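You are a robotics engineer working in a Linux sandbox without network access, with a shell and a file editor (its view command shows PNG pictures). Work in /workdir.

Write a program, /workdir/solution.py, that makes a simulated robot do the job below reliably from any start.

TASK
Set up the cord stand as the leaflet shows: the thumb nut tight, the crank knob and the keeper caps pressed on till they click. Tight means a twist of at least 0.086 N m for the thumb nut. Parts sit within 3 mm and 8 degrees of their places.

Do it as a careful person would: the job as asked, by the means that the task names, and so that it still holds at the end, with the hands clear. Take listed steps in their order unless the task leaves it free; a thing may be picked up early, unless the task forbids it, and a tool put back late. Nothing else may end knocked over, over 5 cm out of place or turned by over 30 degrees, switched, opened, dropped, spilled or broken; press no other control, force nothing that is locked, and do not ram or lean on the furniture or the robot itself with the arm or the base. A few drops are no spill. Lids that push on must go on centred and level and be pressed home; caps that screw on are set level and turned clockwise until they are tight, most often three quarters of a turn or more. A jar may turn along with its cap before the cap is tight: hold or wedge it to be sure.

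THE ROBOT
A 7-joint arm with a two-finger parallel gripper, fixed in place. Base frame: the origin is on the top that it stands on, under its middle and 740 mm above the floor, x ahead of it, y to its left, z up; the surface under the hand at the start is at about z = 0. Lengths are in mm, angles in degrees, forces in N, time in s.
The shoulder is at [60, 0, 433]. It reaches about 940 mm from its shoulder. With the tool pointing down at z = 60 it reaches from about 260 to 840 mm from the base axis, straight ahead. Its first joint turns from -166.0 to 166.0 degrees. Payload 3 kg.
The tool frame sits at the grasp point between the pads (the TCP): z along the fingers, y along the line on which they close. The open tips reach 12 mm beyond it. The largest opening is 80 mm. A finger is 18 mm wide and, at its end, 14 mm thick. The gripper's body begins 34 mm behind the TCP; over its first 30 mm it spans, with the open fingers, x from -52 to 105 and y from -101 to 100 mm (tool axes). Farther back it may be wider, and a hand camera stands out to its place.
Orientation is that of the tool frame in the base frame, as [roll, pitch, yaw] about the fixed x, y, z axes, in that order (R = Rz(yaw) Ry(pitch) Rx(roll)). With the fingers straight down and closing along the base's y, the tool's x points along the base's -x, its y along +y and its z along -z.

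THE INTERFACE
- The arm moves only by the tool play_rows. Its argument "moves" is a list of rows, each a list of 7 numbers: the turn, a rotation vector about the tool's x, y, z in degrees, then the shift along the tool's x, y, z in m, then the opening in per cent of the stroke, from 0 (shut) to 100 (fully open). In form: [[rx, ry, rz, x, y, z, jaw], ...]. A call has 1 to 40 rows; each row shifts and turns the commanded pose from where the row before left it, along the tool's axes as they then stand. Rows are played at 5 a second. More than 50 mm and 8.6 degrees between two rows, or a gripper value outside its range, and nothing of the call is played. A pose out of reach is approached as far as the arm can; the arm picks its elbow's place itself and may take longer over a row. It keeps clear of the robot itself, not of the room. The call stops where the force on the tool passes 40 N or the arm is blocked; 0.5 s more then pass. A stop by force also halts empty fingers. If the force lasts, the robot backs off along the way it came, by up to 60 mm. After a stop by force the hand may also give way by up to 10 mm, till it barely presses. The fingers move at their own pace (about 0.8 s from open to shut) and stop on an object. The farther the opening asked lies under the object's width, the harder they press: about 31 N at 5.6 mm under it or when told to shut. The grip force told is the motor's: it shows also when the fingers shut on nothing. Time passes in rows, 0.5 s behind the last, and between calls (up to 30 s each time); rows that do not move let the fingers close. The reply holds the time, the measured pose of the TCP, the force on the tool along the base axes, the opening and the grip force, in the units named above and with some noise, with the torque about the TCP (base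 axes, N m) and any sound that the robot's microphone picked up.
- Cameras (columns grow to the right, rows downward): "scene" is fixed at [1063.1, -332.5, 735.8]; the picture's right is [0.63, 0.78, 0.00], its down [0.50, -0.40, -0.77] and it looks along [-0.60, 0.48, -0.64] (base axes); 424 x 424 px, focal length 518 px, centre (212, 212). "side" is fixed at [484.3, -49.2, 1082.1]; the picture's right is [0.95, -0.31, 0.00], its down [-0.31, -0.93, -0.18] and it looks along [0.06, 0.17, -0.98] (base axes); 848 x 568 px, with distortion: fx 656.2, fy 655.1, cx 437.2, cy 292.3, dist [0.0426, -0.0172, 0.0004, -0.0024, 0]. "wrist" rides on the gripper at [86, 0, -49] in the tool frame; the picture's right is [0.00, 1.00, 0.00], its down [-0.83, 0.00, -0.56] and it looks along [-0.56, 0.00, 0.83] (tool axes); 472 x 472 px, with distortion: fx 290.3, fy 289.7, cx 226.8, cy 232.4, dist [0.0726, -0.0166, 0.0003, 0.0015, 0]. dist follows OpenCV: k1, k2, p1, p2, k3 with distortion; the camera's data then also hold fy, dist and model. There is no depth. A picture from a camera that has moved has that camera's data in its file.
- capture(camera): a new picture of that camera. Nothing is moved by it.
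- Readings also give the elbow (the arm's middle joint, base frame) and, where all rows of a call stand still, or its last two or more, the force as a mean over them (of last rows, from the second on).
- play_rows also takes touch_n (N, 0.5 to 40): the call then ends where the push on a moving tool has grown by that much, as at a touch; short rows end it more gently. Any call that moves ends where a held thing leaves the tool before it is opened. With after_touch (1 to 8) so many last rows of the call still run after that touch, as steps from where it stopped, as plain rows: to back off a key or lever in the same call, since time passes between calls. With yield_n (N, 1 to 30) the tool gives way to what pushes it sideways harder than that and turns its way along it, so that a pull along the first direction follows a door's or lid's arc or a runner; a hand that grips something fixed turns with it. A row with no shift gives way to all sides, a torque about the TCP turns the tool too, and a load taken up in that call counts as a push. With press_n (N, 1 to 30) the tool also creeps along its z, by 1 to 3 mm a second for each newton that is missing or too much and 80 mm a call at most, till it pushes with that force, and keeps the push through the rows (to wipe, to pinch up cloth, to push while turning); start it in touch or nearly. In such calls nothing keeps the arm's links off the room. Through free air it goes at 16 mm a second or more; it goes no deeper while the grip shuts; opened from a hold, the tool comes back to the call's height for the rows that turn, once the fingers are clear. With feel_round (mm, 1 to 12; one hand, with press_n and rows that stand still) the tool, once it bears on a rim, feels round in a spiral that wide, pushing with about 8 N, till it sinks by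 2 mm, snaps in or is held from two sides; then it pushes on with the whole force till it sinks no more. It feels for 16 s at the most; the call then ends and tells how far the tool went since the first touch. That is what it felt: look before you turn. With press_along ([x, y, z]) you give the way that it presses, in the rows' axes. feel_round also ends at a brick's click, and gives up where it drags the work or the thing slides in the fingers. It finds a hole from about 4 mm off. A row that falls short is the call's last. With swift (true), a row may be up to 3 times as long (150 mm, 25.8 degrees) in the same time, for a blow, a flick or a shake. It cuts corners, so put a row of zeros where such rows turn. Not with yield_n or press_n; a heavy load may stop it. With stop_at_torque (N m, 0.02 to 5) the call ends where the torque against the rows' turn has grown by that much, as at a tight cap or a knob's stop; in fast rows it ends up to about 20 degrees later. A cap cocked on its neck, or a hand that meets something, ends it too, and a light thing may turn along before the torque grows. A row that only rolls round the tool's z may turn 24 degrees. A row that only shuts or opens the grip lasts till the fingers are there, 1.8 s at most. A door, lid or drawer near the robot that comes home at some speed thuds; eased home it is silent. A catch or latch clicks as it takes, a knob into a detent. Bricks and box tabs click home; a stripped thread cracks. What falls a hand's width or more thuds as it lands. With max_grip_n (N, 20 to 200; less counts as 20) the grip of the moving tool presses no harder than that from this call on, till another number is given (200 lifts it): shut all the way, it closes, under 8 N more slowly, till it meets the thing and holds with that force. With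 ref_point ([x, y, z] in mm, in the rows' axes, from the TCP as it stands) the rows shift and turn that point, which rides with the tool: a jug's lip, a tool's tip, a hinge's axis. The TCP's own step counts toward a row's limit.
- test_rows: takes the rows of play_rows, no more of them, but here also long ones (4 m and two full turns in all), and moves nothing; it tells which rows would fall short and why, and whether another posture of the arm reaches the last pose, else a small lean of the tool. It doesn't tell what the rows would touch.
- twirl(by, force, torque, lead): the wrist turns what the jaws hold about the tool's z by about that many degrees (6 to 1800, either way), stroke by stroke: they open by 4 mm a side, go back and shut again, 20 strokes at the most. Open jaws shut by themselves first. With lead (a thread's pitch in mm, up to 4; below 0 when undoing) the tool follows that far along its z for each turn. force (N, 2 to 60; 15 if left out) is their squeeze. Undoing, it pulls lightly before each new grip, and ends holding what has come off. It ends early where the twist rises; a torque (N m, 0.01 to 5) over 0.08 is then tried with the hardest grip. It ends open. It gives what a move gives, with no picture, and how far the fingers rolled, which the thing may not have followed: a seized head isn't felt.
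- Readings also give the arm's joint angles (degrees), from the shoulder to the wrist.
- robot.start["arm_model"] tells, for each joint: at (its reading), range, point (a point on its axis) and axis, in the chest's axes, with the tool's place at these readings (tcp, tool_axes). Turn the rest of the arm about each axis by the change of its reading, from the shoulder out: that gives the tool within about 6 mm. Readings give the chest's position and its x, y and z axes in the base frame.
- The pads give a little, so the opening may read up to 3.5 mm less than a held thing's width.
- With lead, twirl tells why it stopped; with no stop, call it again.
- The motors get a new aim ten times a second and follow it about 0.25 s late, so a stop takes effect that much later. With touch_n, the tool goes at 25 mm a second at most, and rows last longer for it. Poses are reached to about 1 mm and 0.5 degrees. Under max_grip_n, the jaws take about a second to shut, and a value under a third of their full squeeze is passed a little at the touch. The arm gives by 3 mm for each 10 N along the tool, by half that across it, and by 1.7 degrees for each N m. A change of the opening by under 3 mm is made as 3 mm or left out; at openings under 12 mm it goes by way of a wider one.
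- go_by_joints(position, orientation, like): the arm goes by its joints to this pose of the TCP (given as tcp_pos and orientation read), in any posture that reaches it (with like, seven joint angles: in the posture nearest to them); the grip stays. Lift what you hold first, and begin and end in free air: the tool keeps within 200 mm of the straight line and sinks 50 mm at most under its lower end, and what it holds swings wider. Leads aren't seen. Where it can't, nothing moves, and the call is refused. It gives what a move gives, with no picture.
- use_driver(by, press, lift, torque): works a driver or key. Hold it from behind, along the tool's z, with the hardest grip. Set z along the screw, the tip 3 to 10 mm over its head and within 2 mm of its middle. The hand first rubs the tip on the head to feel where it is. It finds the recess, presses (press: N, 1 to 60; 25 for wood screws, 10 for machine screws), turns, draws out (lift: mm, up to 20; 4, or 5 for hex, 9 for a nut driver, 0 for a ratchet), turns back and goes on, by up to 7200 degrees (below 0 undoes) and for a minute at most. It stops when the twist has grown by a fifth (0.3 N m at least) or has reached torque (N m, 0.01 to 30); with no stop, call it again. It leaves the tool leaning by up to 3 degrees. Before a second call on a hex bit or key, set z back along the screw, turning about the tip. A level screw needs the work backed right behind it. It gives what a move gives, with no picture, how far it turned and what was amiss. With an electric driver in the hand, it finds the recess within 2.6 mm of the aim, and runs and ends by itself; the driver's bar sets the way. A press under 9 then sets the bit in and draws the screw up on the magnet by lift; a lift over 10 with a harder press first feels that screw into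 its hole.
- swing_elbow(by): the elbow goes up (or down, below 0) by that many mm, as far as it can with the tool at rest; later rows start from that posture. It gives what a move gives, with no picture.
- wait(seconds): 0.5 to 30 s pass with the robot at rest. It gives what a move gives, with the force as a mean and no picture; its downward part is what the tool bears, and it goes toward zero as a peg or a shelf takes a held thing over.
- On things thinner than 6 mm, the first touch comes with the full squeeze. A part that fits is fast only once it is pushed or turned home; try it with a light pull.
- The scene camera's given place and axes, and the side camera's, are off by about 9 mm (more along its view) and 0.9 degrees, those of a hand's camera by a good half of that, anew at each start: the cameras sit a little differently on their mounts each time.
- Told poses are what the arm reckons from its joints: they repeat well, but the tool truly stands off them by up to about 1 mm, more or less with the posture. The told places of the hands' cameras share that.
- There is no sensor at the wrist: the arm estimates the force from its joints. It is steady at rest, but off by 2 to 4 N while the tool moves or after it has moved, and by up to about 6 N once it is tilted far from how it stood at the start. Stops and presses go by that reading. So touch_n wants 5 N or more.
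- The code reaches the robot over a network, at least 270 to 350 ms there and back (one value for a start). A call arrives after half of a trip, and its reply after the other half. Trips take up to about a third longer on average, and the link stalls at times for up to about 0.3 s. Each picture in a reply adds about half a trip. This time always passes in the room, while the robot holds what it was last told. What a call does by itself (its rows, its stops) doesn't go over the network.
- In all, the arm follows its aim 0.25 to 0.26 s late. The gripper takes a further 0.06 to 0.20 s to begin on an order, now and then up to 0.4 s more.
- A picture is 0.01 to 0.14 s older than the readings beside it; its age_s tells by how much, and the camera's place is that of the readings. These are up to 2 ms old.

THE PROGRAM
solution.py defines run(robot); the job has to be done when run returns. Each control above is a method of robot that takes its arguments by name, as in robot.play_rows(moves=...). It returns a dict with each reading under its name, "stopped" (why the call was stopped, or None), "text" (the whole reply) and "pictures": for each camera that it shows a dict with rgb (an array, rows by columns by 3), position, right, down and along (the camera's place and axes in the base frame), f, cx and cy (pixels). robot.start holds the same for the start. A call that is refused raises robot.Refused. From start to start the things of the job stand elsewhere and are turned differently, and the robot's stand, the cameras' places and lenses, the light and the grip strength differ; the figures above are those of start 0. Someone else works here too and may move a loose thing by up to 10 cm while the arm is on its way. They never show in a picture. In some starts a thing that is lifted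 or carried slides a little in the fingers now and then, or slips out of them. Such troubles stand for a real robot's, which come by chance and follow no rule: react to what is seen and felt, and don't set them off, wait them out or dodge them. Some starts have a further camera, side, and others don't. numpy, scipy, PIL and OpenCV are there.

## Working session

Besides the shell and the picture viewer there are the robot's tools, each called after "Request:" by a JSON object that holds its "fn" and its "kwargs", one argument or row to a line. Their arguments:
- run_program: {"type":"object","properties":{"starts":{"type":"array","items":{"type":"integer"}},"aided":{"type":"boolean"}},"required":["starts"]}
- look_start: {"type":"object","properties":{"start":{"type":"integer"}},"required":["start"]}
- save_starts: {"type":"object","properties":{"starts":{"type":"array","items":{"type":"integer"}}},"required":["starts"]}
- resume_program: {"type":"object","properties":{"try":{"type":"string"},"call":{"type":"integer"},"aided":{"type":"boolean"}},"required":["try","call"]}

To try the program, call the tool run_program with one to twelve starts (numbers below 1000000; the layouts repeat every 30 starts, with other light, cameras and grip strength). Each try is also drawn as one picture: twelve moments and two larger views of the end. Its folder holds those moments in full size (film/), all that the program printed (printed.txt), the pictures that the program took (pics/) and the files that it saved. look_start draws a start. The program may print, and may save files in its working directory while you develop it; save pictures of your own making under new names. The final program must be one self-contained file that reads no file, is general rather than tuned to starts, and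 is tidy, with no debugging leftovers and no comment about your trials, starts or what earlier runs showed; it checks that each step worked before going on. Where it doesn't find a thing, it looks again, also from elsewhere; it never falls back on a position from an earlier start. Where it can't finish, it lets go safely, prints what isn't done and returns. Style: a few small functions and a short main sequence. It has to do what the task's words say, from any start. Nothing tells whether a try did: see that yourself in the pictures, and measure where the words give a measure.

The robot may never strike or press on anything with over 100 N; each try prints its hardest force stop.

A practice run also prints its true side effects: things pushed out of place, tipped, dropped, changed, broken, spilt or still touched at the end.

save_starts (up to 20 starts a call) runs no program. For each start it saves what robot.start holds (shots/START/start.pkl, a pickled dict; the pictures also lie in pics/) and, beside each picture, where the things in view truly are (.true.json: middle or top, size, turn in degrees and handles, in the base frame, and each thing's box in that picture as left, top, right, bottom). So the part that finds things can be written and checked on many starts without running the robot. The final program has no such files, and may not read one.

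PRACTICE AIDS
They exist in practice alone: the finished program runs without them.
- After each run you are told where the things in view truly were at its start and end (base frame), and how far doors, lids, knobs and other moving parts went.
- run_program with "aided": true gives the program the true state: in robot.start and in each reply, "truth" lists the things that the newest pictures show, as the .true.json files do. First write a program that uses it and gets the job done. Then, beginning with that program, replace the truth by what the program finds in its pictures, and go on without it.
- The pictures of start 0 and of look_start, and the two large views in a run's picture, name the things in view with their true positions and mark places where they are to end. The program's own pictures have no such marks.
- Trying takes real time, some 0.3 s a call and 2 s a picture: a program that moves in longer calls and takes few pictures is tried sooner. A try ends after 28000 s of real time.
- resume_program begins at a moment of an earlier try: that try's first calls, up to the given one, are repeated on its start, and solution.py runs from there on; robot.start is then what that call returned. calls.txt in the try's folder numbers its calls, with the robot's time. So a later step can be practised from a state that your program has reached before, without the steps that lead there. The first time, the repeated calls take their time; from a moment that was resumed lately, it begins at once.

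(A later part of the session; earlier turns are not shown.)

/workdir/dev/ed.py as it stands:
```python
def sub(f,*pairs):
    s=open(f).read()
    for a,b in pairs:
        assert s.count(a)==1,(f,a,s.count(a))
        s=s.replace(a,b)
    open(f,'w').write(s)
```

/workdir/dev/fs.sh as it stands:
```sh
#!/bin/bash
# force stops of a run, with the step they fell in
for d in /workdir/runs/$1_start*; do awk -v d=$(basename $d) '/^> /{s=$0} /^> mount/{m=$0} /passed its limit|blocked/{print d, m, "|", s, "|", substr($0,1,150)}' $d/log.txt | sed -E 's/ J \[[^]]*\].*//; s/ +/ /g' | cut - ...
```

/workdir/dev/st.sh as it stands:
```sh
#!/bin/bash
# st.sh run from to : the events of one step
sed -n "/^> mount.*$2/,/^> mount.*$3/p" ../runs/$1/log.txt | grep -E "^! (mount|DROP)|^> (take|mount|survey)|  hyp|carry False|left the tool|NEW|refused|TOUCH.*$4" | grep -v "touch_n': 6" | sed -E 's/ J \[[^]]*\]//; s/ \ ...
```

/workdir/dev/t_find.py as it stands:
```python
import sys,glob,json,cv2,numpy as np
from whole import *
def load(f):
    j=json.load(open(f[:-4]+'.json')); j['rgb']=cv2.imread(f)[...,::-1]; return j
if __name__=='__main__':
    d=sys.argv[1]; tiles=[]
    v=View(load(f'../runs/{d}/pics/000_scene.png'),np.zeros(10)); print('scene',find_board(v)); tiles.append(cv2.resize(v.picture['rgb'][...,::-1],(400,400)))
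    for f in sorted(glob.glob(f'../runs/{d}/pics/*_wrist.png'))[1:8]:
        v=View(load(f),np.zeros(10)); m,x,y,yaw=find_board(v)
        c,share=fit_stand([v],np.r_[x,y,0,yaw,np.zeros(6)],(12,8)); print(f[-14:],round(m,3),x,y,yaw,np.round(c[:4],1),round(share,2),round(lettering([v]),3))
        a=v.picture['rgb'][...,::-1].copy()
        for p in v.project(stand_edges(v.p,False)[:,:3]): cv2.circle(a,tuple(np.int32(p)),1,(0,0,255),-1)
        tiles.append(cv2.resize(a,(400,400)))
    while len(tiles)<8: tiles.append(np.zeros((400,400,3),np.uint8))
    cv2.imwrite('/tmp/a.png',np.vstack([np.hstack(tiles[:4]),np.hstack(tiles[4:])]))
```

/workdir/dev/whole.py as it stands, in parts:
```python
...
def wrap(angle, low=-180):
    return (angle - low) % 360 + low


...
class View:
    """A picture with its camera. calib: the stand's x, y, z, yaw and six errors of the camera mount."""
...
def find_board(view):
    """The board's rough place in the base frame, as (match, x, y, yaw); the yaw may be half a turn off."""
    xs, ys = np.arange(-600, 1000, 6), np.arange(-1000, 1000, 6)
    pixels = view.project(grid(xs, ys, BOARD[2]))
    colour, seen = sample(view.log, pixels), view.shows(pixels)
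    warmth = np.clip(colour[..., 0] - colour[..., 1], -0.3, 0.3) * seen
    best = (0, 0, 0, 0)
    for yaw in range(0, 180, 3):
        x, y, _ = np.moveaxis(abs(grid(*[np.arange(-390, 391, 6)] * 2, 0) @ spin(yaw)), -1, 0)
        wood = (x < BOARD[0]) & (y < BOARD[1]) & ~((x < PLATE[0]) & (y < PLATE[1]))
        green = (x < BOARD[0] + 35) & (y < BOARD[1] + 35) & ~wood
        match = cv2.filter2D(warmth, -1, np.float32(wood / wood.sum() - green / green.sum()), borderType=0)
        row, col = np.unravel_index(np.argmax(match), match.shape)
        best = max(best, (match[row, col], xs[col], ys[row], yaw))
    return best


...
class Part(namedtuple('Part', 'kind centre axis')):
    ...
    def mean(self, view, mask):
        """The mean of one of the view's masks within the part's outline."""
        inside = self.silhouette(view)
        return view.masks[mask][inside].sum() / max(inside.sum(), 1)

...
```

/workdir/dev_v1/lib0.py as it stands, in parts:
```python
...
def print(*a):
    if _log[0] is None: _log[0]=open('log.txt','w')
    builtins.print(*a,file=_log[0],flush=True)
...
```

Request:
{"fn": "save_starts", "kwargs": {
  "starts": [279,280,281,282,283,284,285,286,287,288,289,290,291,292,293,294,295,296,297,298]
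}}

```text
shots/279: start.pkl, pics/000_scene.true.json, pics/000_wrist.true.json, pics/000_side.true.json
shots/280: start.pkl, pics/000_scene.true.json, pics/000_wrist.true.json, pics/000_side.true.json
shots/281: start.pkl, pics/000_scene.true.json, pics/000_wrist.true.json, pics/000_side.true.json
shots/282: start.pkl, pics/000_scene.true.json, pics/000_wrist.true.json, pics/000_side.true.json
shots/283: start.pkl, pics/000_scene.true.json, pics/000_wrist.true.json, pics/000_side.true.json
shots/284: start.pkl, pics/000_scene.true.json, pics/000_wrist.true.json, pics/000_side.true.json
shots/285: start.pkl, pics/000_scene.true.json, pics/000_wrist.true.json, pics/000_side.true.json
shots/286: start.pkl, pics/000_scene.true.json, pics/000_wrist.true.json, pics/000_side.true.json
shots/287: start.pkl, pics/000_scene.true.json, pics/000_wrist.true.json, pics/000_side.true.json
shots/288: start.pkl, pics/000_scene.true.json, pics/000_wrist.true.json, pics/000_side.true.json
shots/289: start.pkl, pics/000_scene.true.json, pics/000_wrist.true.json, pics/000_side.true.json
shots/290: start.pkl, pics/000_scene.true.json, pics/000_wrist.true.json, pics/000_side.true.json
shots/291: start.pkl, pics/000_scene.true.json, pics/000_wrist.true.json, pics/000_side.true.json
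shots/292: start.pkl, pics/000_scene.true.json, pics/000_wrist.true.json, pics/000_side.true.json
shots/293: start.pkl, pics/000_scene.true.json, pics/000_wrist.true.json, pics/000_side.true.json
shots/294: start.pkl, pics/000_scene.true.json, pics/000_wrist.true.json, pics/000_side.true.json
shots/295: start.pkl, pics/000_scene.true.json, pics/000_wrist.true.json, pics/000_side.true.json
shots/296: start.pkl, pics/000_scene.true.json, pics/000_wrist.true.json, pics/000_side.true.json
shots/297: start.pkl, pics/000_scene.true.json, pics/000_wrist.true.json, pics/000_side.true.json
shots/298: start.pkl, pics/000_scene.true.json, pics/000_wrist.true.json, pics/000_side.true.json
```

Request:
{"fn": "save_starts", "kwargs": {
  "starts": [299,300,301,302,303,304,305,306,307,308,309,310,311,312,313,314,315,316,317,318]
}}

```text
shots/299: start.pkl, pics/000_scene.true.json, pics/000_wrist.true.json, pics/000_side.true.json
shots/300: start.pkl, pics/000_scene.true.json, pics/000_wrist.true.json, pics/000_side.true.json
shots/301: start.pkl, pics/000_scene.true.json, pics/000_wrist.true.json, pics/000_side.true.json
shots/302: start.pkl, pics/000_scene.true.json, pics/000_wrist.true.json, pics/000_side.true.json
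shots/303: start.pkl, pics/000_scene.true.json, pics/000_wrist.true.json, pics/000_side.true.json
shots/304: start.pkl, pics/000_scene.true.json, pics/000_wrist.true.json, pics/000_side.true.json
shots/305: start.pkl, pics/000_scene.true.json, pics/000_wrist.true.json, pics/000_side.true.json
shots/306: start.pkl, pics/000_scene.true.json, pics/000_wrist.true.json, pics/000_side.true.json
shots/307: start.pkl, pics/000_scene.true.json, pics/000_wrist.true.json, pics/000_side.true.json
shots/308: start.pkl, pics/000_scene.true.json, pics/000_wrist.true.json, pics/000_side.true.json
shots/309: start.pkl, pics/000_scene.true.json, pics/000_wrist.true.json, pics/000_side.true.json
shots/310: start.pkl, pics/000_scene.true.json, pics/000_wrist.true.json, pics/000_side.true.json
shots/311: start.pkl, pics/000_scene.true.json, pics/000_wrist.true.json, pics/000_side.true.json
shots/312: start.pkl, pics/000_scene.true.json, pics/000_wrist.true.json, pics/000_side.true.json
shots/313: start.pkl, pics/000_scene.true.json, pics/000_wrist.true.json, pics/000_side.true.json
shots/314: start.pkl, pics/000_scene.true.json, pics/000_wrist.true.json, pics/000_side.true.json
shots/315: start.pkl, pics/000_scene.true.json, pics/000_wrist.true.json, pics/000_side.true.json
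shots/316: start.pkl, pics/000_scene.true.json, pics/000_wrist.true.json, pics/000_side.true.json
shots/317: start.pkl, pics/000_scene.true.json, pics/000_wrist.true.json, pics/000_side.true.json
shots/318: start.pkl, pics/000_scene.true.json, pics/000_wrist.true.json, pics/000_side.true.json
```

Request:
{"fn": "save_starts", "kwargs": {
  "starts": [319,320,321,322,323,324,325,326,327,328,329,330,331,332,333,334,335,336,337,338]
}}

```text
shots/319: start.pkl, pics/000_scene.true.json, pics/000_wrist.true.json, pics/000_side.true.json
shots/320: start.pkl, pics/000_scene.true.json, pics/000_wrist.true.json, pics/000_side.true.json
shots/321: start.pkl, pics/000_scene.true.json, pics/000_wrist.true.json, pics/000_side.true.json
shots/322: start.pkl, pics/000_scene.true.json, pics/000_wrist.true.json, pics/000_side.true.json
shots/323: start.pkl, pics/000_scene.true.json, pics/000_wrist.true.json, pics/000_side.true.json
shots/324: start.pkl, pics/000_scene.true.json, pics/000_wrist.true.json, pics/000_side.true.json
shots/325: start.pkl, pics/000_scene.true.json, pics/000_wrist.true.json, pics/000_side.true.json
shots/326: start.pkl, pics/000_scene.true.json, pics/000_wrist.true.json, pics/000_side.true.json
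shots/327: start.pkl, pics/000_scene.true.json, pics/000_wrist.true.json, pics/000_side.true.json
shots/328: start.pkl, pics/000_scene.true.json, pics/000_wrist.true.json, pics/000_side.true.json
shots/329: start.pkl, pics/000_scene.true.json, pics/000_wrist.true.json, pics/000_side.true.json
shots/330: start.pkl, pics/000_scene.true.json, pics/000_wrist.true.json, pics/000_side.true.json
shots/331: start.pkl, pics/000_scene.true.json, pics/000_wrist.true.json, pics/000_side.true.json
shots/332: start.pkl, pics/000_scene.true.json, pics/000_wrist.true.json, pics/000_side.true.json
shots/333: start.pkl, pics/000_scene.true.json, pics/000_wrist.true.json, pics/000_side.true.json
shots/334: start.pkl, pics/000_scene.true.json, pics/000_wrist.true.json, pics/000_side.true.json
shots/335: start.pkl, pics/000_scene.true.json, pics/000_wrist.true.json, pics/000_side.true.json
shots/336: start.pkl, pics/000_scene.true.json, pics/000_wrist.true.json, pics/000_side.true.json
shots/337: start.pkl, pics/000_scene.true.json, pics/000_wrist.true.json, pics/000_side.true.json
shots/338: start.pkl, pics/000_scene.true.json, pics/000_wrist.true.json, pics/000_side.true.json
```

Request:
{"fn": "save_starts", "kwargs": {
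  "starts": [339,340,341,342,343,344,345,346,347,348,349,350,351,352,353,354,355,356,357,358]
}}

```text
shots/339: start.pkl, pics/000_scene.true.json, pics/000_wrist.true.json, pics/000_side.true.json
shots/340: start.pkl, pics/000_scene.true.json, pics/000_wrist.true.json, pics/000_side.true.json
shots/341: start.pkl, pics/000_scene.true.json, pics/000_wrist.true.json, pics/000_side.true.json
shots/342: start.pkl, pics/000_scene.true.json, pics/000_wrist.true.json, pics/000_side.true.json
shots/343: start.pkl, pics/000_scene.true.json, pics/000_wrist.true.json, pics/000_side.true.json
shots/344: start.pkl, pics/000_scene.true.json, pics/000_wrist.true.json, pics/000_side.true.json
shots/345: start.pkl, pics/000_scene.true.json, pics/000_wrist.true.json, pics/000_side.true.json
shots/346: start.pkl, pics/000_scene.true.json, pics/000_wrist.true.json, pics/000_side.true.json
shots/347: start.pkl, pics/000_scene.true.json, pics/000_wrist.true.json, pics/000_side.true.json
shots/348: start.pkl, pics/000_scene.true.json, pics/000_wrist.true.json, pics/000_side.true.json
shots/349: start.pkl, pics/000_scene.true.json, pics/000_wrist.true.json, pics/000_side.true.json
shots/350: start.pkl, pics/000_scene.true.json, pics/000_wrist.true.json, pics/000_side.true.json
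shots/351: start.pkl, pics/000_scene.true.json, pics/000_wrist.true.json, pics/000_side.true.json
shots/352: start.pkl, pics/000_scene.true.json, pics/000_wrist.true.json, pics/000_side.true.json
shots/353: start.pkl, pics/000_scene.true.json, pics/000_wrist.true.json, pics/000_side.true.json
shots/354: start.pkl, pics/000_scene.true.json, pics/000_wrist.true.json, pics/000_side.true.json
shots/355: start.pkl, pics/000_scene.true.json, pics/000_wrist.true.json, pics/000_side.true.json
shots/356: start.pkl, pics/000_scene.true.json, pics/000_wrist.true.json, pics/000_side.true.json
shots/357: start.pkl, pics/000_scene.true.json, pics/000_wrist.true.json, pics/000_side.true.json
shots/358: start.pkl, pics/000_scene.true.json, pics/000_wrist.true.json, pics/000_side.true.json
```

```bash
cd /workdir/dev; cat > t_cam.py <<'E'
import glob,cv2,numpy as np
R=[]
for d in glob.glob('../shots/*'):
    s=int(d.split('/')[-1]); a=cv2.imread(d+'/pics/000_wrist.png')[...,::-1].astype(np.float32)
    f=np.vstack([a[440:470,5:40].reshape(-1,3),a[440:470,425:465].reshape(-1,3)])
    l=np.log(np.median(f,0)+4)
    g=a.mean(2); n=np.median(abs(g-cv2.medianBlur(g,3))[100:300]) ; n=np.percentile(abs(cv2.Laplacian(g,-1))[20:300],50)
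    b=cv2.GaussianBlur(g,(0,0),0.7); gr=np.hypot(cv2.Sobel(b,-1,1,0),cv2.Sobel(b,-1,0,1)); b2=cv2.GaussianBlur(g,(0,0),2); gr2=np.hypot(cv2.Sobel(b2,-1,1,0),cv2.Sobel(b2,-1,0,1))
    sharp=np.percentile(gr[300:],99.5)/np.percentile(gr2[300:],99.5)
    R.append((s,l[0]-l[1],l[2]-l[1],np.log(a.mean()),n,sharp,(a>253).any(2).mean()))
R=np.array(R); print(len(R))
for k,n in enumerate('r-g b-g mean noise sharp sat'.split(),1):
    o=R[np.argsort(R[:,k])]; f=lambda rs:' '.join(f'{int(r[0])}:{r[k]:.2f}' for r in rs); print(n,f(o[:6]),'| med %.2f |'%np.median(R[:,k]),f(o[-6:]))
E
python3 t_cam.py
```

```text
190
r-g 223:-0.08 333:-0.07 28:-0.07 2:-0.06 268:-0.06 235:-0.05 | med 0.01 | 260:0.07 208:0.07 29:0.07 316:0.07 349:0.07 154:0.38
b-g 154:-0.24 342:-0.17 329:-0.17 29:-0.16 7:-0.16 14:-0.16 | med -0.07 | 253:0.00 306:0.00 205:0.00 13:0.00 254:0.00 201:0.01
mean 217:4.47 305:4.50 13:4.53 25:4.55 227:4.56 8:4.59 | med 4.77 | 210:5.00 318:5.00 9:5.00 306:5.01 237:5.03 255:5.04
noise 345:1.33 350:1.33 324:1.33 257:1.33 258:1.33 335:1.67 | med 3.00 | 223:5.67 220:5.67 284:5.67 327:5.67 0:5.67 334:6.00
sharp 296:1.51 2:1.51 21:1.59 316:1.62 287:1.62 336:1.63 | med 1.94 | 221:2.31 6:2.32 322:2.33 242:2.33 9:2.34 326:2.44
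sat 219:0.00 248:0.00 245:0.00 251:0.00 345:0.00 227:0.00 | med 0.00 | 210:0.01 237:0.01 306:0.01 270:0.01 154:0.04 255:0.07
```

```bash
cd /workdir/dev; python3 - <<'E'
from ed import sub
sub('base.py',("""    warmth = np.clip(colour[..., 0] - colour[..., 1], -0.3, 0.3) * seen
""","""    warmth = colour[..., 0] - colour[..., 1]
    warmth = np.clip(warmth - np.percentile(warmth[seen], 15) - 0.3, -0.3, 0.3) * seen   # the green table is the coldest
"""))
E
python3 mk.py dev; timeout 100 python3 t_find.py 052_start154; cat > t_board2.py <<'E'
import glob,json,pickle,numpy as np
from whole import *
lay={}
for d in glob.glob('../shots/*'):
    s=int(d.split('/')[-1])
    for f in glob.glob(d+'/pics/*.true.json'):
        T=json.load(open(f)); T=T if isinstance(T,list) else T.get('things',T)
        for t in T:
            if t['name']=='cord stand parts board': lay[s%30]=(t['centre'][:2],t['yaw'])
print(len(lay)); E=[]
for d in sorted(glob.glob('../shots/*'))[::2]:
    s=int(d.split('/')[-1]); st=pickle.load(open(d+'/start.pkl','rb'))
    m,x,y,yaw=find_board(View(st['pictures']['scene'],np.zeros(10)))
    if s%30 in lay: E.append((s,m,np.hypot(x-lay[s%30][0][0],y-lay[s%30][0][1]),abs(wrap(2*(yaw-lay[s%30][1])))/2))
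E=np.array(E); np.set_printoptions(precision=2,suppress=True); print(len(E),E[np.argsort(-E[:,2])[:5]],E[np.argsort(E[:,1])[:3]],E[:,3].max())
E
timeout 500 python3 t_board2.py
```

```text
undefined: set() lines 1330 longest 126
eye [(0, 0, 0, 44, 8), (51, 50, -40, 40, 18), (44, 50, -32, 45, 8)]
scene (np.float32(0.30310914), np.int64(534), np.int64(170), 48)
/007_wrist.png 0.214 534 182 45 [516.5 175.    0.   44.5] 0.76 -0.194
/013_wrist.png 0.158 522 182 45 [518.8 182.8   0.   44.7] 0.75 -0.191
/020_wrist.png 0.187 534 188 45 [508.3 185.8   0.   44.3] 0.66 -0.233
/029_wrist.png 0.083 582 -112 144 [ 582. -112.    0.  144.] 0.09 0.161
/038_wrist.png 0.079 258 338 168 [264.9 335.8   0.  166. ] 0.08 0.007
/048_wrist.png 0.085 276 -328 15 [ 274.8 -320.9    0.    24.7] 0.12 0.276
27
86 [[325.     0.27  38.08   3.  ]
 [276.     0.29  34.79   0.  ]
 [ 28.     0.32  32.     0.  ]
 [347.     0.28  29.43   0.  ]
 [265.     0.28  29.15   3.  ]] [[357.     0.25  25.02   0.  ]
 [269.     0.26  23.02   3.  ]
 [329.     0.26  17.72   0.  ]] 3.0
```

```bash
cd /workdir/dev; awk '/^> mount.*cord spool/{n++} n>=2&&n<=3' ../runs/052_start172/log.txt | grep -v "go_by_joints\|  cover" | cut -c1-230 | grep -A14 -E "^> take|  hyp" | head -60; ./fs.sh 052
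```

```text
  hyp  
> inspect  cord spool@[-280.6  110.3   36.5] t0 az0 [call 642]
   #643 play_rows 2  t=1274 [668.9, 191.8, 170.5] F [1.3, -0.4, 0.3] gap 80.0 0.0 J [17, 37, 1, 106, -1, 37, -165] 
   #646 play_rows 4  t=1282 [790.7, 296.0, 146.2] F [0.4, -0.6, 3.2] gap 80.0 0.1 J [27, 64, -6, 61, -4, 50, 63] 
   #648 play_rows 4  t=1285 [727.2, 270.7, 170.2] F [1.8, -0.4, 1.1] gap 80.0 0.1 J [23, 49, -1, 84, 1, 47, 57] 
   #651 play_rows 4  t=1291 [808.1, 228.9, 146.5] F [-0.1, -1.1, 0.6] gap 80.0 0.1 J [12, 62, 6, 66, 3, 46, -52] 
   #653 play_rows 4  t=1293 [745.1, 222.9, 170.7] F [0.8, -1.8, 0.6] gap 80.0 0.0 J [16, 49, 2, 83, -2, 48, -45] 
   #656 play_rows 5  t=1299 [828.2, 269.1, 146.3] F [1.1, -0.4, 1.1] gap 80.0 0.0 J [20, 68, 0, 54, -3, 48, -163] 
  hyp c-9.2 m6.9 t8 | c13.2 m32.0 t90 | c13.7 m29.4 t90 cord spool@[-283.2  116.3   37. ] t8 az94 truth d=[0.  0.5 0. ] tilt 7 yaw -48
   #658 play_rows 5  t=1304 [739.1, 239.1, 170.5] F [1.7, -0.4, 0.5] gap 80.0 0.1 J [19, 49, 1, 83, -1, 47, -164] 
   #660 play_rows 1  t=1308 [735.8, 249.5, 170.0] F [1.0, 0.4, 1.1] gap 69.0 0.0 J [21, 50, -2, 83, 2, 48, -119] 
   #662 play_rows 7  t=1310 [819.0, 279.7, 103.0] F [0.9, 0.1, 1.3] gap 69.0 0.1 J [34, 75, -18, 54, -16, 44, -97] 
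> take G(c37 P([-283.4  119.5   63.5] y-86 l30) w51/69 lay38 h52 False) d820 rel120 [call 662]
   #664 play_rows 7 {'touch_n': 12} t=1313 [830.6, 270.2, 76.0] F [0.8, 0.1, 1.9] gap 69.0 0.1 J [31, 82, -18, 43, -15, 46, -98] 
   #665 play_rows 10 {'touch_n': 12} t=1316 [835.9, 265.5, 63.4] F [1.8, -0.5, 0.9] gap 69.0 0.1 J [29, 88, -17, 34, -15, 49, -100] 
   #666 play_rows 1  t=1318 [836.0, 265.5, 63.4] F [2.1, -0.6, 1.2] gap 50.2 28.1 J [29, 88, -17, 34, -15, 49, -100] 
> set_down  cord spool [call 666]
   #667 play_rows 9  t=1320 [836.7, 265.4, 94.2] F [0.8, -0.3, 0.6] gap 32.2 0.1 J [31, 80, -17, 45, -16, 46, -99] ['stopped in row 4: the held thing left the tool; the commanded pose is now the measured one']
  carry False P([   0.  -200.    71.5] y-95 l38) d455 rel90 [31.0, 80.0, -17.0, 45.0, -16.0, 46.0, -99.0] stopped in row 4: the held thing left the tool; the commanded pose is now the measured one
   #668 play_rows 7  t=1322 [738.7, 241.3, 227.8] F [0.3, -1.3, 1.7] gap 0.0 19.9 J [19, 44, 0, 84, -1, 52, -119] 
   #672 play_rows 8  t=1329 [410.4, 290.6, 71.6] F [-1.1, 0.6, 0.3] gap 0.0 20.0 J [59, 37, -10, 130, -59, 37, -24] 
   #673 play_rows 14 {'touch_n': 10} t=1332 [409.9, 290.4, 50.9] F [0.3, 0.9, 1.4] gap 0.0 20.4 J [59, 40, -11, 128, -60, 35, -23] 
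   #674 play_rows 1  t=1334 [409.8, 290.4, 50.9] F [0.4, 1.0, 1.4] gap 13.0 0.1 J [59, 40, -11, 128, -60, 35, -23] 
   #675 play_rows 6  t=1336 [409.9, 290.2, 141.1] F [1.1, 0.0, 1.0] gap 13.0 0.1 J [58, 25, -9, 136, -55, 42, -31] 
> inspect  cord spool@[-197.6   67.5   36.5] t0 az0 [call 675]
   #676 play_rows 6  t=1338 [410.0, 290.5, 169.7] F [1.8, -0.8, 0.2] gap 13.0 0.1 J [27, 16, 11, 145, -9, 19, -83] 
   #679 play_rows 1  t=1346 [726.8, 258.9, 169.8] F [0.8, 0.0, 2.1] gap 80.0 0.0 J [22, 48, 0, 85, 0, 46, 76] 
--
  hyp c-12.6 m3.1 t90 | c8.2 m4.1 t27 | c9.3 m22.8 t0 cord spool@[-253.2   77.5   33.8] t90 az36 truth d=[0.4 0.3 0.2] tilt 90 yaw -54
   #693 play_rows 2  t=1366 [740.2, 235.8, 170.6] F [-0.5, 1.1, 1.8] gap 80.0 0.0 J [18, 49, 2, 83, -2, 47, -164] 
   #695 play_rows 1  t=1370 [746.8, 215.0, 170.5] F [1.3, 0.4, 0.1] gap 68.9 0.0 J [18, 49, -1, 83, 1, 47, -64] 
   #697 play_rows 8  t=1373 [776.9, 225.0, 71.2] F [1.4, -0.8, 1.8] gap 68.9 0.0 J [-5, 68, 25, 77, 22, 31, -96] 
> take G(c42 P([-233.7   91.5   34.5] y-144 l-35) w51/69 lay50 h54 False) d763 rel61 [call 697]
   #699 play_rows 6 {'touch_n': 12} t=1376 [779.8, 241.1, 46.9] F [1.6, -0.9, 1.7] gap 68.9 0.2 J [-3, 73, 24, 71, 22, 31, -95] 
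   #700 play_rows 11 {'touch_n': 12} t=1379 [781.4, 249.3, 34.9] F [0.8, -1.2, 2.3] gap 68.8 0.1 J [-1, 75, 24, 68, 21, 31, -95] 
   #701 play_rows 1  t=1381 [781.1, 250.5, 34.2] F [1.0, -0.7, 1.7] gap 49.3 27.5 J [-1, 75, 24, 68, 21, 31, -95] 
> set_down  cord spool [call 701]
   #702 play_rows 8  t=1383 [781.2, 249.3, 95.3] F [0.2, 0.5, 0.3] gap 49.3 27.9 J [-3, 66, 25, 76, 22, 32, -93] 
   #703 play_rows 20  t=1388 [409.7, 291.6, 73.5] F [0.6, -0.6, 0.7] gap 49.3 27.9 J [69, 44, -16, 119, -35, 55, -25] 
  carry True P([   0.  -200.    73.5] y-115 l50) d455 rel70 [69.0, 44.0, -16.0, 119.0, -35.0, 55.0, -25.0] 
   #705 play_rows 14 {'touch_n': 10} t=1392 [410.4, 290.4, 52.7] F [1.4, 0.1, 2.3] gap 49.4 19.1 J [68, 47, -15, 118, -36, 54, -24] 
   #706 play_rows 1  t=1393 [410.4, 290.4, 52.6] F [1.5, 0.2, 1.1] gap 62.1 0.1 J [68, 47, -15, 118, -36, 54, -24] 
   #707 play_rows 6  t=1395 [410.2, 289.7, 142.6] F [0.3, 0.0, 0.2] gap 62.1 0.0 J [69, 34, -16, 124, -36, 60, -27] 
> inspect  cord spool@[   0.  -200.    27.5] t0 az0 [call 707]
   #708 play_rows 8  t=1398 [409.8, 289.8, 169.3] F [0.1, 0.4, 0.9] gap 62.1 0.1 J [38, 16, 1, 145, -1, 19, -69] 
   #710 play_rows 1  t=1404 [392.6, 303.2, 169.9] F [0.3, -0.8, 2.5] gap 80.0 0.0 J [43, 15, 0, 146, 0, 18, 78] 
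   #712 play_rows 3  t=1406 [392.8, 302.9, 137.1] F [0.2, 0.2, 1.5] gap 80.0 0.0 J [43, 21, 0, 145, 0, 14, 78] 
--
  hyp c-13.4 m3.3 t0 | c14.1 m32.1 t90 | c14.5 m31.1 t90 cord spool@[  -2.4 -203.2   27.7] t0 az0 truth d=[0.6 0.3 0.3] tilt 0 yaw -70
   #724 play_rows 3  t=1426 [429.0, 299.9, 169.7] F [0.0, 0.3, 1.2] gap 80.0 0.0 J [36, 18, 3, 141, -2, 21, -164] 
   #726 play_rows 1  t=1430 [409.1, 294.6, 169.9] F [0.8, -1.0, 0.6] gap 69.0 0.1 J [40, 16, 0, 145, -1, 19, -79] 
   #728 play_rows 4  t=1432 [409.5, 294.2, 96.2] F [-0.1, -1.3, 2.5] gap 69.0 0.1 J [40, 29, 0, 142, -2, 9, -78] 
> take G(c0 P([  -2.4 -203.2   51.5] y-105 l0) w51/69 lay0 h52 True) d457 rel80 [call 728]
   #730 play_rows 6 {'touch_n': 12} t=1435 [409.1, 294.8, 66.4] F [0.0, 0.4, 2.7] gap 69.0 0.2 J [40, 34, 0, 140, -2, 6, -78] 
   #731 play_rows 10 {'touch_n': 12} t=1438 [409.2, 294.9, 51.3] F [1.5, 0.3, 1.9] gap 69.0 0.1 J [40, 37, 0, 138, -3, 5, -78] 
   #732 play_rows 1  t=1440 [409.3, 295.0, 51.6] F [1.5, 0.4, 1.8] gap 50.6 28.4 J [40, 37, 0, 138, -3, 5, -78] 
> lower  cord spool 23 51.50 [0 15 30 45 60 75] [call 732]
   #733 play_rows 5  t=1442 [409.0, 294.6, 84.1] F [0.6, 0.2, 1.0] gap 50.6 27.8 J [39, 31, 0, 141, -3, 8, -78] 
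   #734 play_rows 15  t=1445 [648.1, 191.6, 153.6] F [1.3, 0.6, 0.2] gap 50.6 28.1 J [26, 37, -8, 111, 9, 33, -63] 
  carry True P([-98.   38.  153.5] y-150 l0) d618 rel57 [26.0, 37.0, -8.0, 111.0, 9.0, 33.0, -63.0] 
052_start167 > mount keeper cap 80 [call 702] | > set_down keeper cap [call 726] | #731 play_rows 1 t=1453 [506.7, 34.6, 12.7] F [0.1, 2.2, -2.3] gap 32.1 0.0
```

```bash
cd /workdir/dev; bash st.sh 052_start172 "cord spool" "NONE" | head -24; sed -n '/^> mount.*cord spool/,$p' ../runs/052_start172/log.txt | grep -B12 -m1 "did not find" | cut -c1-200; grep -m1 -A3 nogo ../runs/052_start172/log.txt | cut -c1-400;  grep -B8 -A3 -m1 "passed its limit" ../runs/052_start167/log.txt | cut -c1-260 | sed -E 's/ J \[[^]]*\]//'
```

```text
> mount cord spool 23 #589
 hyp c-11.9 m4.7 t0 @[-185.1 107.3 36.4] t0 az0 e[0.3 0.3 0.6] tilt 0 yaw -119
> take G(c0 P([-185.1 107.3 60.5] y-165 l0) w51/69 lay0 h52 True) d727 rel44 #610
 #616 play_rows 9 t=1231 [647.1, 191.4, 157.7] F [0.7, 0.5, 1.2] gap 8.2 0.1 ['stopped in row 9: the held thing left the tool; the commanded
 carry False P([-98. 38. 153.5] y-165 l0) d618 rel42 [16.0, 36.0, 2.0, 112.0, -2.0, 33.0, -41.0] stopped in row 9: the held thing left the t
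! mount TROUBLE the fingers did not find the part
> mount cord spool 23 #626
 NEW spool [-283.2 116.8 37. ] 7 #632
 NEW spool [-251.3 76.4 34. ] 90 #632
 hyp 
 hyp c-9.2 m6.9 t8 @[-283.2 116.3 37. ] t8 az94 e[0. 0.5 0. ] tilt 7 yaw -48
> take G(c37 P([-283.4 119.5 63.5] y-86 l30) w51/69 lay38 h52 False) d820 rel120 #662
 #667 play_rows 9 t=1320 [836.7, 265.4, 94.2] F [0.8, -0.3, 0.6] gap 32.2 0.1 ['stopped in row 4: the held thing left the tool; the commande
 carry False P([ 0. -200. 71.5] y-95 l38) d455 rel90 [31.0, 80.0, -17.0, 45.0, -16.0, 46.0, -99.0] stopped in row 4: the held thing left the
 hyp c-12.6 m3.1 t90 @[-253.2 77.5 33.8] t90 az36 e[0.4 0.3 0.2] tilt 90 yaw -54
> take G(c42 P([-233.7 91.5 34.5] y-144 l-35) w51/69 lay50 h54 False) d763 rel61 #697
 NEW spool [-295.2 111.8 37. ] 0 #713
 NEW spool [ -1.8 -202.9 28. ] 0 #713
 hyp c-13.4 m3.3 t0 @[ -2.4 -203.2 27.7] t0 az0 e[0.6 0.3 0.3] tilt 0 yaw -70
> take G(c0 P([ -2.4 -203.2 51.5] y-105 l0) w51/69 lay0 h52 True) d457 rel80 #728
> mount cord spool 23 #750
! mount TROUBLE the hand has no room or does not reach there
> mount cord spool 23 #751
! mount TROUBLE the hand has no room or does not reach there
> lower  cord spool 23 51.50 [0 15 30 45 60 75] [call 614]
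   #615 play_rows 9  t=1229 [757.7, 204.3, 131.8] F [0.1, 0.2, 0.9] gap 49.3 27.9 J [16, 55, 1, 79, -1, 46, -43] 
   #616 play_rows 9  t=1231 [647.1, 191.4, 157.7] F [0.7, 0.5, 1.2] gap 8.2 0.1 J [16, 36, 2, 112, -2, 33, -41] ['stopped in row 9: the held thing left the tool; the commanded pose is now the measured
  carry False P([-98.   38.  153.5] y-165 l0) d618 rel42 [16.0, 36.0, 2.0, 112.0, -2.0, 33.0, -41.0] stopped in row 9: the held thing left the tool; the commanded pose is now the measured one
   #617 play_rows 4  t=1233 [647.3, 191.8, 228.0] F [2.1, 0.5, 2.1] gap 0.0 22.2 J [16, 28, 2, 112, -1, 40, -41] 
   #618 go_by_joints 0  t=1234 [647.3, 191.9, 227.8] F [2.1, 0.5, 2.1] gap 0.0 21.6 J [16, 28, 2, 112, -1, 40, -41] 
   #620 play_rows 4  t=1236 [647.7, 191.2, 153.3] F [0.1, -0.2, 0.4] gap 0.0 21.8 J [17, 36, 1, 111, -1, 33, -42] 
   #621 play_rows 1  t=1238 [647.5, 191.5, 153.1] F [-0.1, -0.1, 0.3] gap 68.6 0.1 J [17, 36, 1, 111, -1, 33, -42] 
   #622 play_rows 13 {'touch_n': 12} t=1241 [647.5, 191.8, 89.5] F [1.1, 0.0, 1.4] gap 68.6 0.1 J [17, 45, 1, 108, -1, 27, -41] 
   #623 play_rows 10 {'touch_n': 12} t=1244 [646.9, 191.6, 74.4] F [0.9, 0.5, 2.4] gap 68.6 0.1 J [17, 47, 1, 107, -1, 26, -41] 
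   #624 play_rows 1  t=1246 [647.6, 190.9, 74.6] F [3.3, -0.2, 2.5] gap 7.7 27.8 J [17, 47, 1, 107, -1, 26, -41] 
   #625 play_rows 1  t=1247 [647.3, 191.0, 74.3] F [1.0, 0.6, 1.9] gap 69.5 0.0 J [17, 47, 1, 107, -1, 26, -41] 
! lower TROUBLE the fingers did not find the part
  nogo 126 options None near: []
! inspect TROUBLE the hand has no room or does not reach there
! mount TROUBLE the hand has no room or does not reach there
> empty_hand  cord spool [call 750]
   #724 play_rows 7 {'touch_n': 12} t=1435 [416.7, 93.3, 29.6] F [0.7, 3.2, 0.4] gap 37.8 0.0 
   #725 play_rows 11 {'touch_n': 12} t=1438 [416.4, 101.3, 16.5] F [-1.3, 3.5, 2.1] gap 37.8 0.0 
   #726 play_rows 1  t=1439 [416.5, 101.3, 16.5] F [-1.4, 3.6, 2.2] gap 19.1 22.2 
> set_down  keeper cap [call 726]
   #727 play_rows 5  t=1442 [415.9, 100.8, 53.7] F [0.6, 3.0, -0.6] gap 19.1 22.7 
   #728 play_rows 27  t=1448 [507.0, 34.5, 33.2] F [0.1, 2.5, 0.0] gap 19.1 21.8 
  carry True P([   0.  -200.    33.5] y74 l-0) d448 rel70 [-4.0, 40.0, 3.0, 137.0, -28.0, 3.0, -48.0] 
   #730 play_rows 14 {'touch_n': 10} t=1452 [507.0, 34.8, 13.2] F [0.6, 1.8, 2.0] gap 19.1 22.5 
   #731 play_rows 1  t=1453 [506.7, 34.6, 12.7] F [0.1, 2.2, -2.3] gap 32.1 0.0 ['stops so far: 1, the hardest at 40 N', 'stopped in row 1: the force on the tool passed its limit at 40 N (the readings are from after the stop); t
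   #732 play_rows 6  t=1455 [507.0, 35.0, 102.9] F [0.0, 1.0, -2.0] gap 32.1 0.1 ['stops so far: 1, the hardest at 40 N']
> inspect  keeper cap@[   0. -200.    8.] t0 az0 [call 732]
   #733 play_rows 4  t=1457 [507.2, 35.6, 170.1] F [0.7, 3.1, -1.3] gap 32.1 0.0 ['stops so far: 1, the hardest at 40 N']
```

```bash
cd /workdir/dev && ls && wc -l base.py arm.py vis.py scene.py act.py && cat inject.json 2>/dev/null; ls /workdir
```

```text
__pycache__
act.py
arm.py
bak
base.py
base_old.py
collect.py
data.py
debug.py
ed.py
ev.sh
fit0.py
fs.sh
inject.json
lg.sh
lib0.py
m1.py
m2.py
m3.py
mk.py
mont.py
near.py
ortho.py
scene.py
slips.py
sm.sh
spy.py
st.sh
t1.py
t_acc.py
t_board.py
t_board2.py
t_cam.py
t_cast.py
t_cov.py
t_drop.py
t_drop2.py
t_eye.py
t_eye2.py
t_eye3.py
t_feas.py
t_find.py
t_fit.py
t_fk.py
t_flip.py
t_fp.py
t_hyp.py
t_ident.py
t_land.py
t_leaf.py
t_map.py
t_map2.py
t_ng.py
t_ng2.py
t_note.py
t_nut.py
t_probe.py
t_reg.py
t_replay.py
t_rival.py
t_shots.py
t_show.py
t_sight.py
t_slide.py
t_sp.py
t_sp2.py
t_sp3.py
t_stem.py
t_wheel.py
t_why.py
t_why2.py
t_why3.py
truth.py
vis.py
vis_old.py
whole.py
  252 base.py
  228 arm.py
  320 vis.py
  212 scene.py
  318 act.py
 1330 total
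{}
dev
dev_v1
pics
runs
shots
solution.py
start0
```

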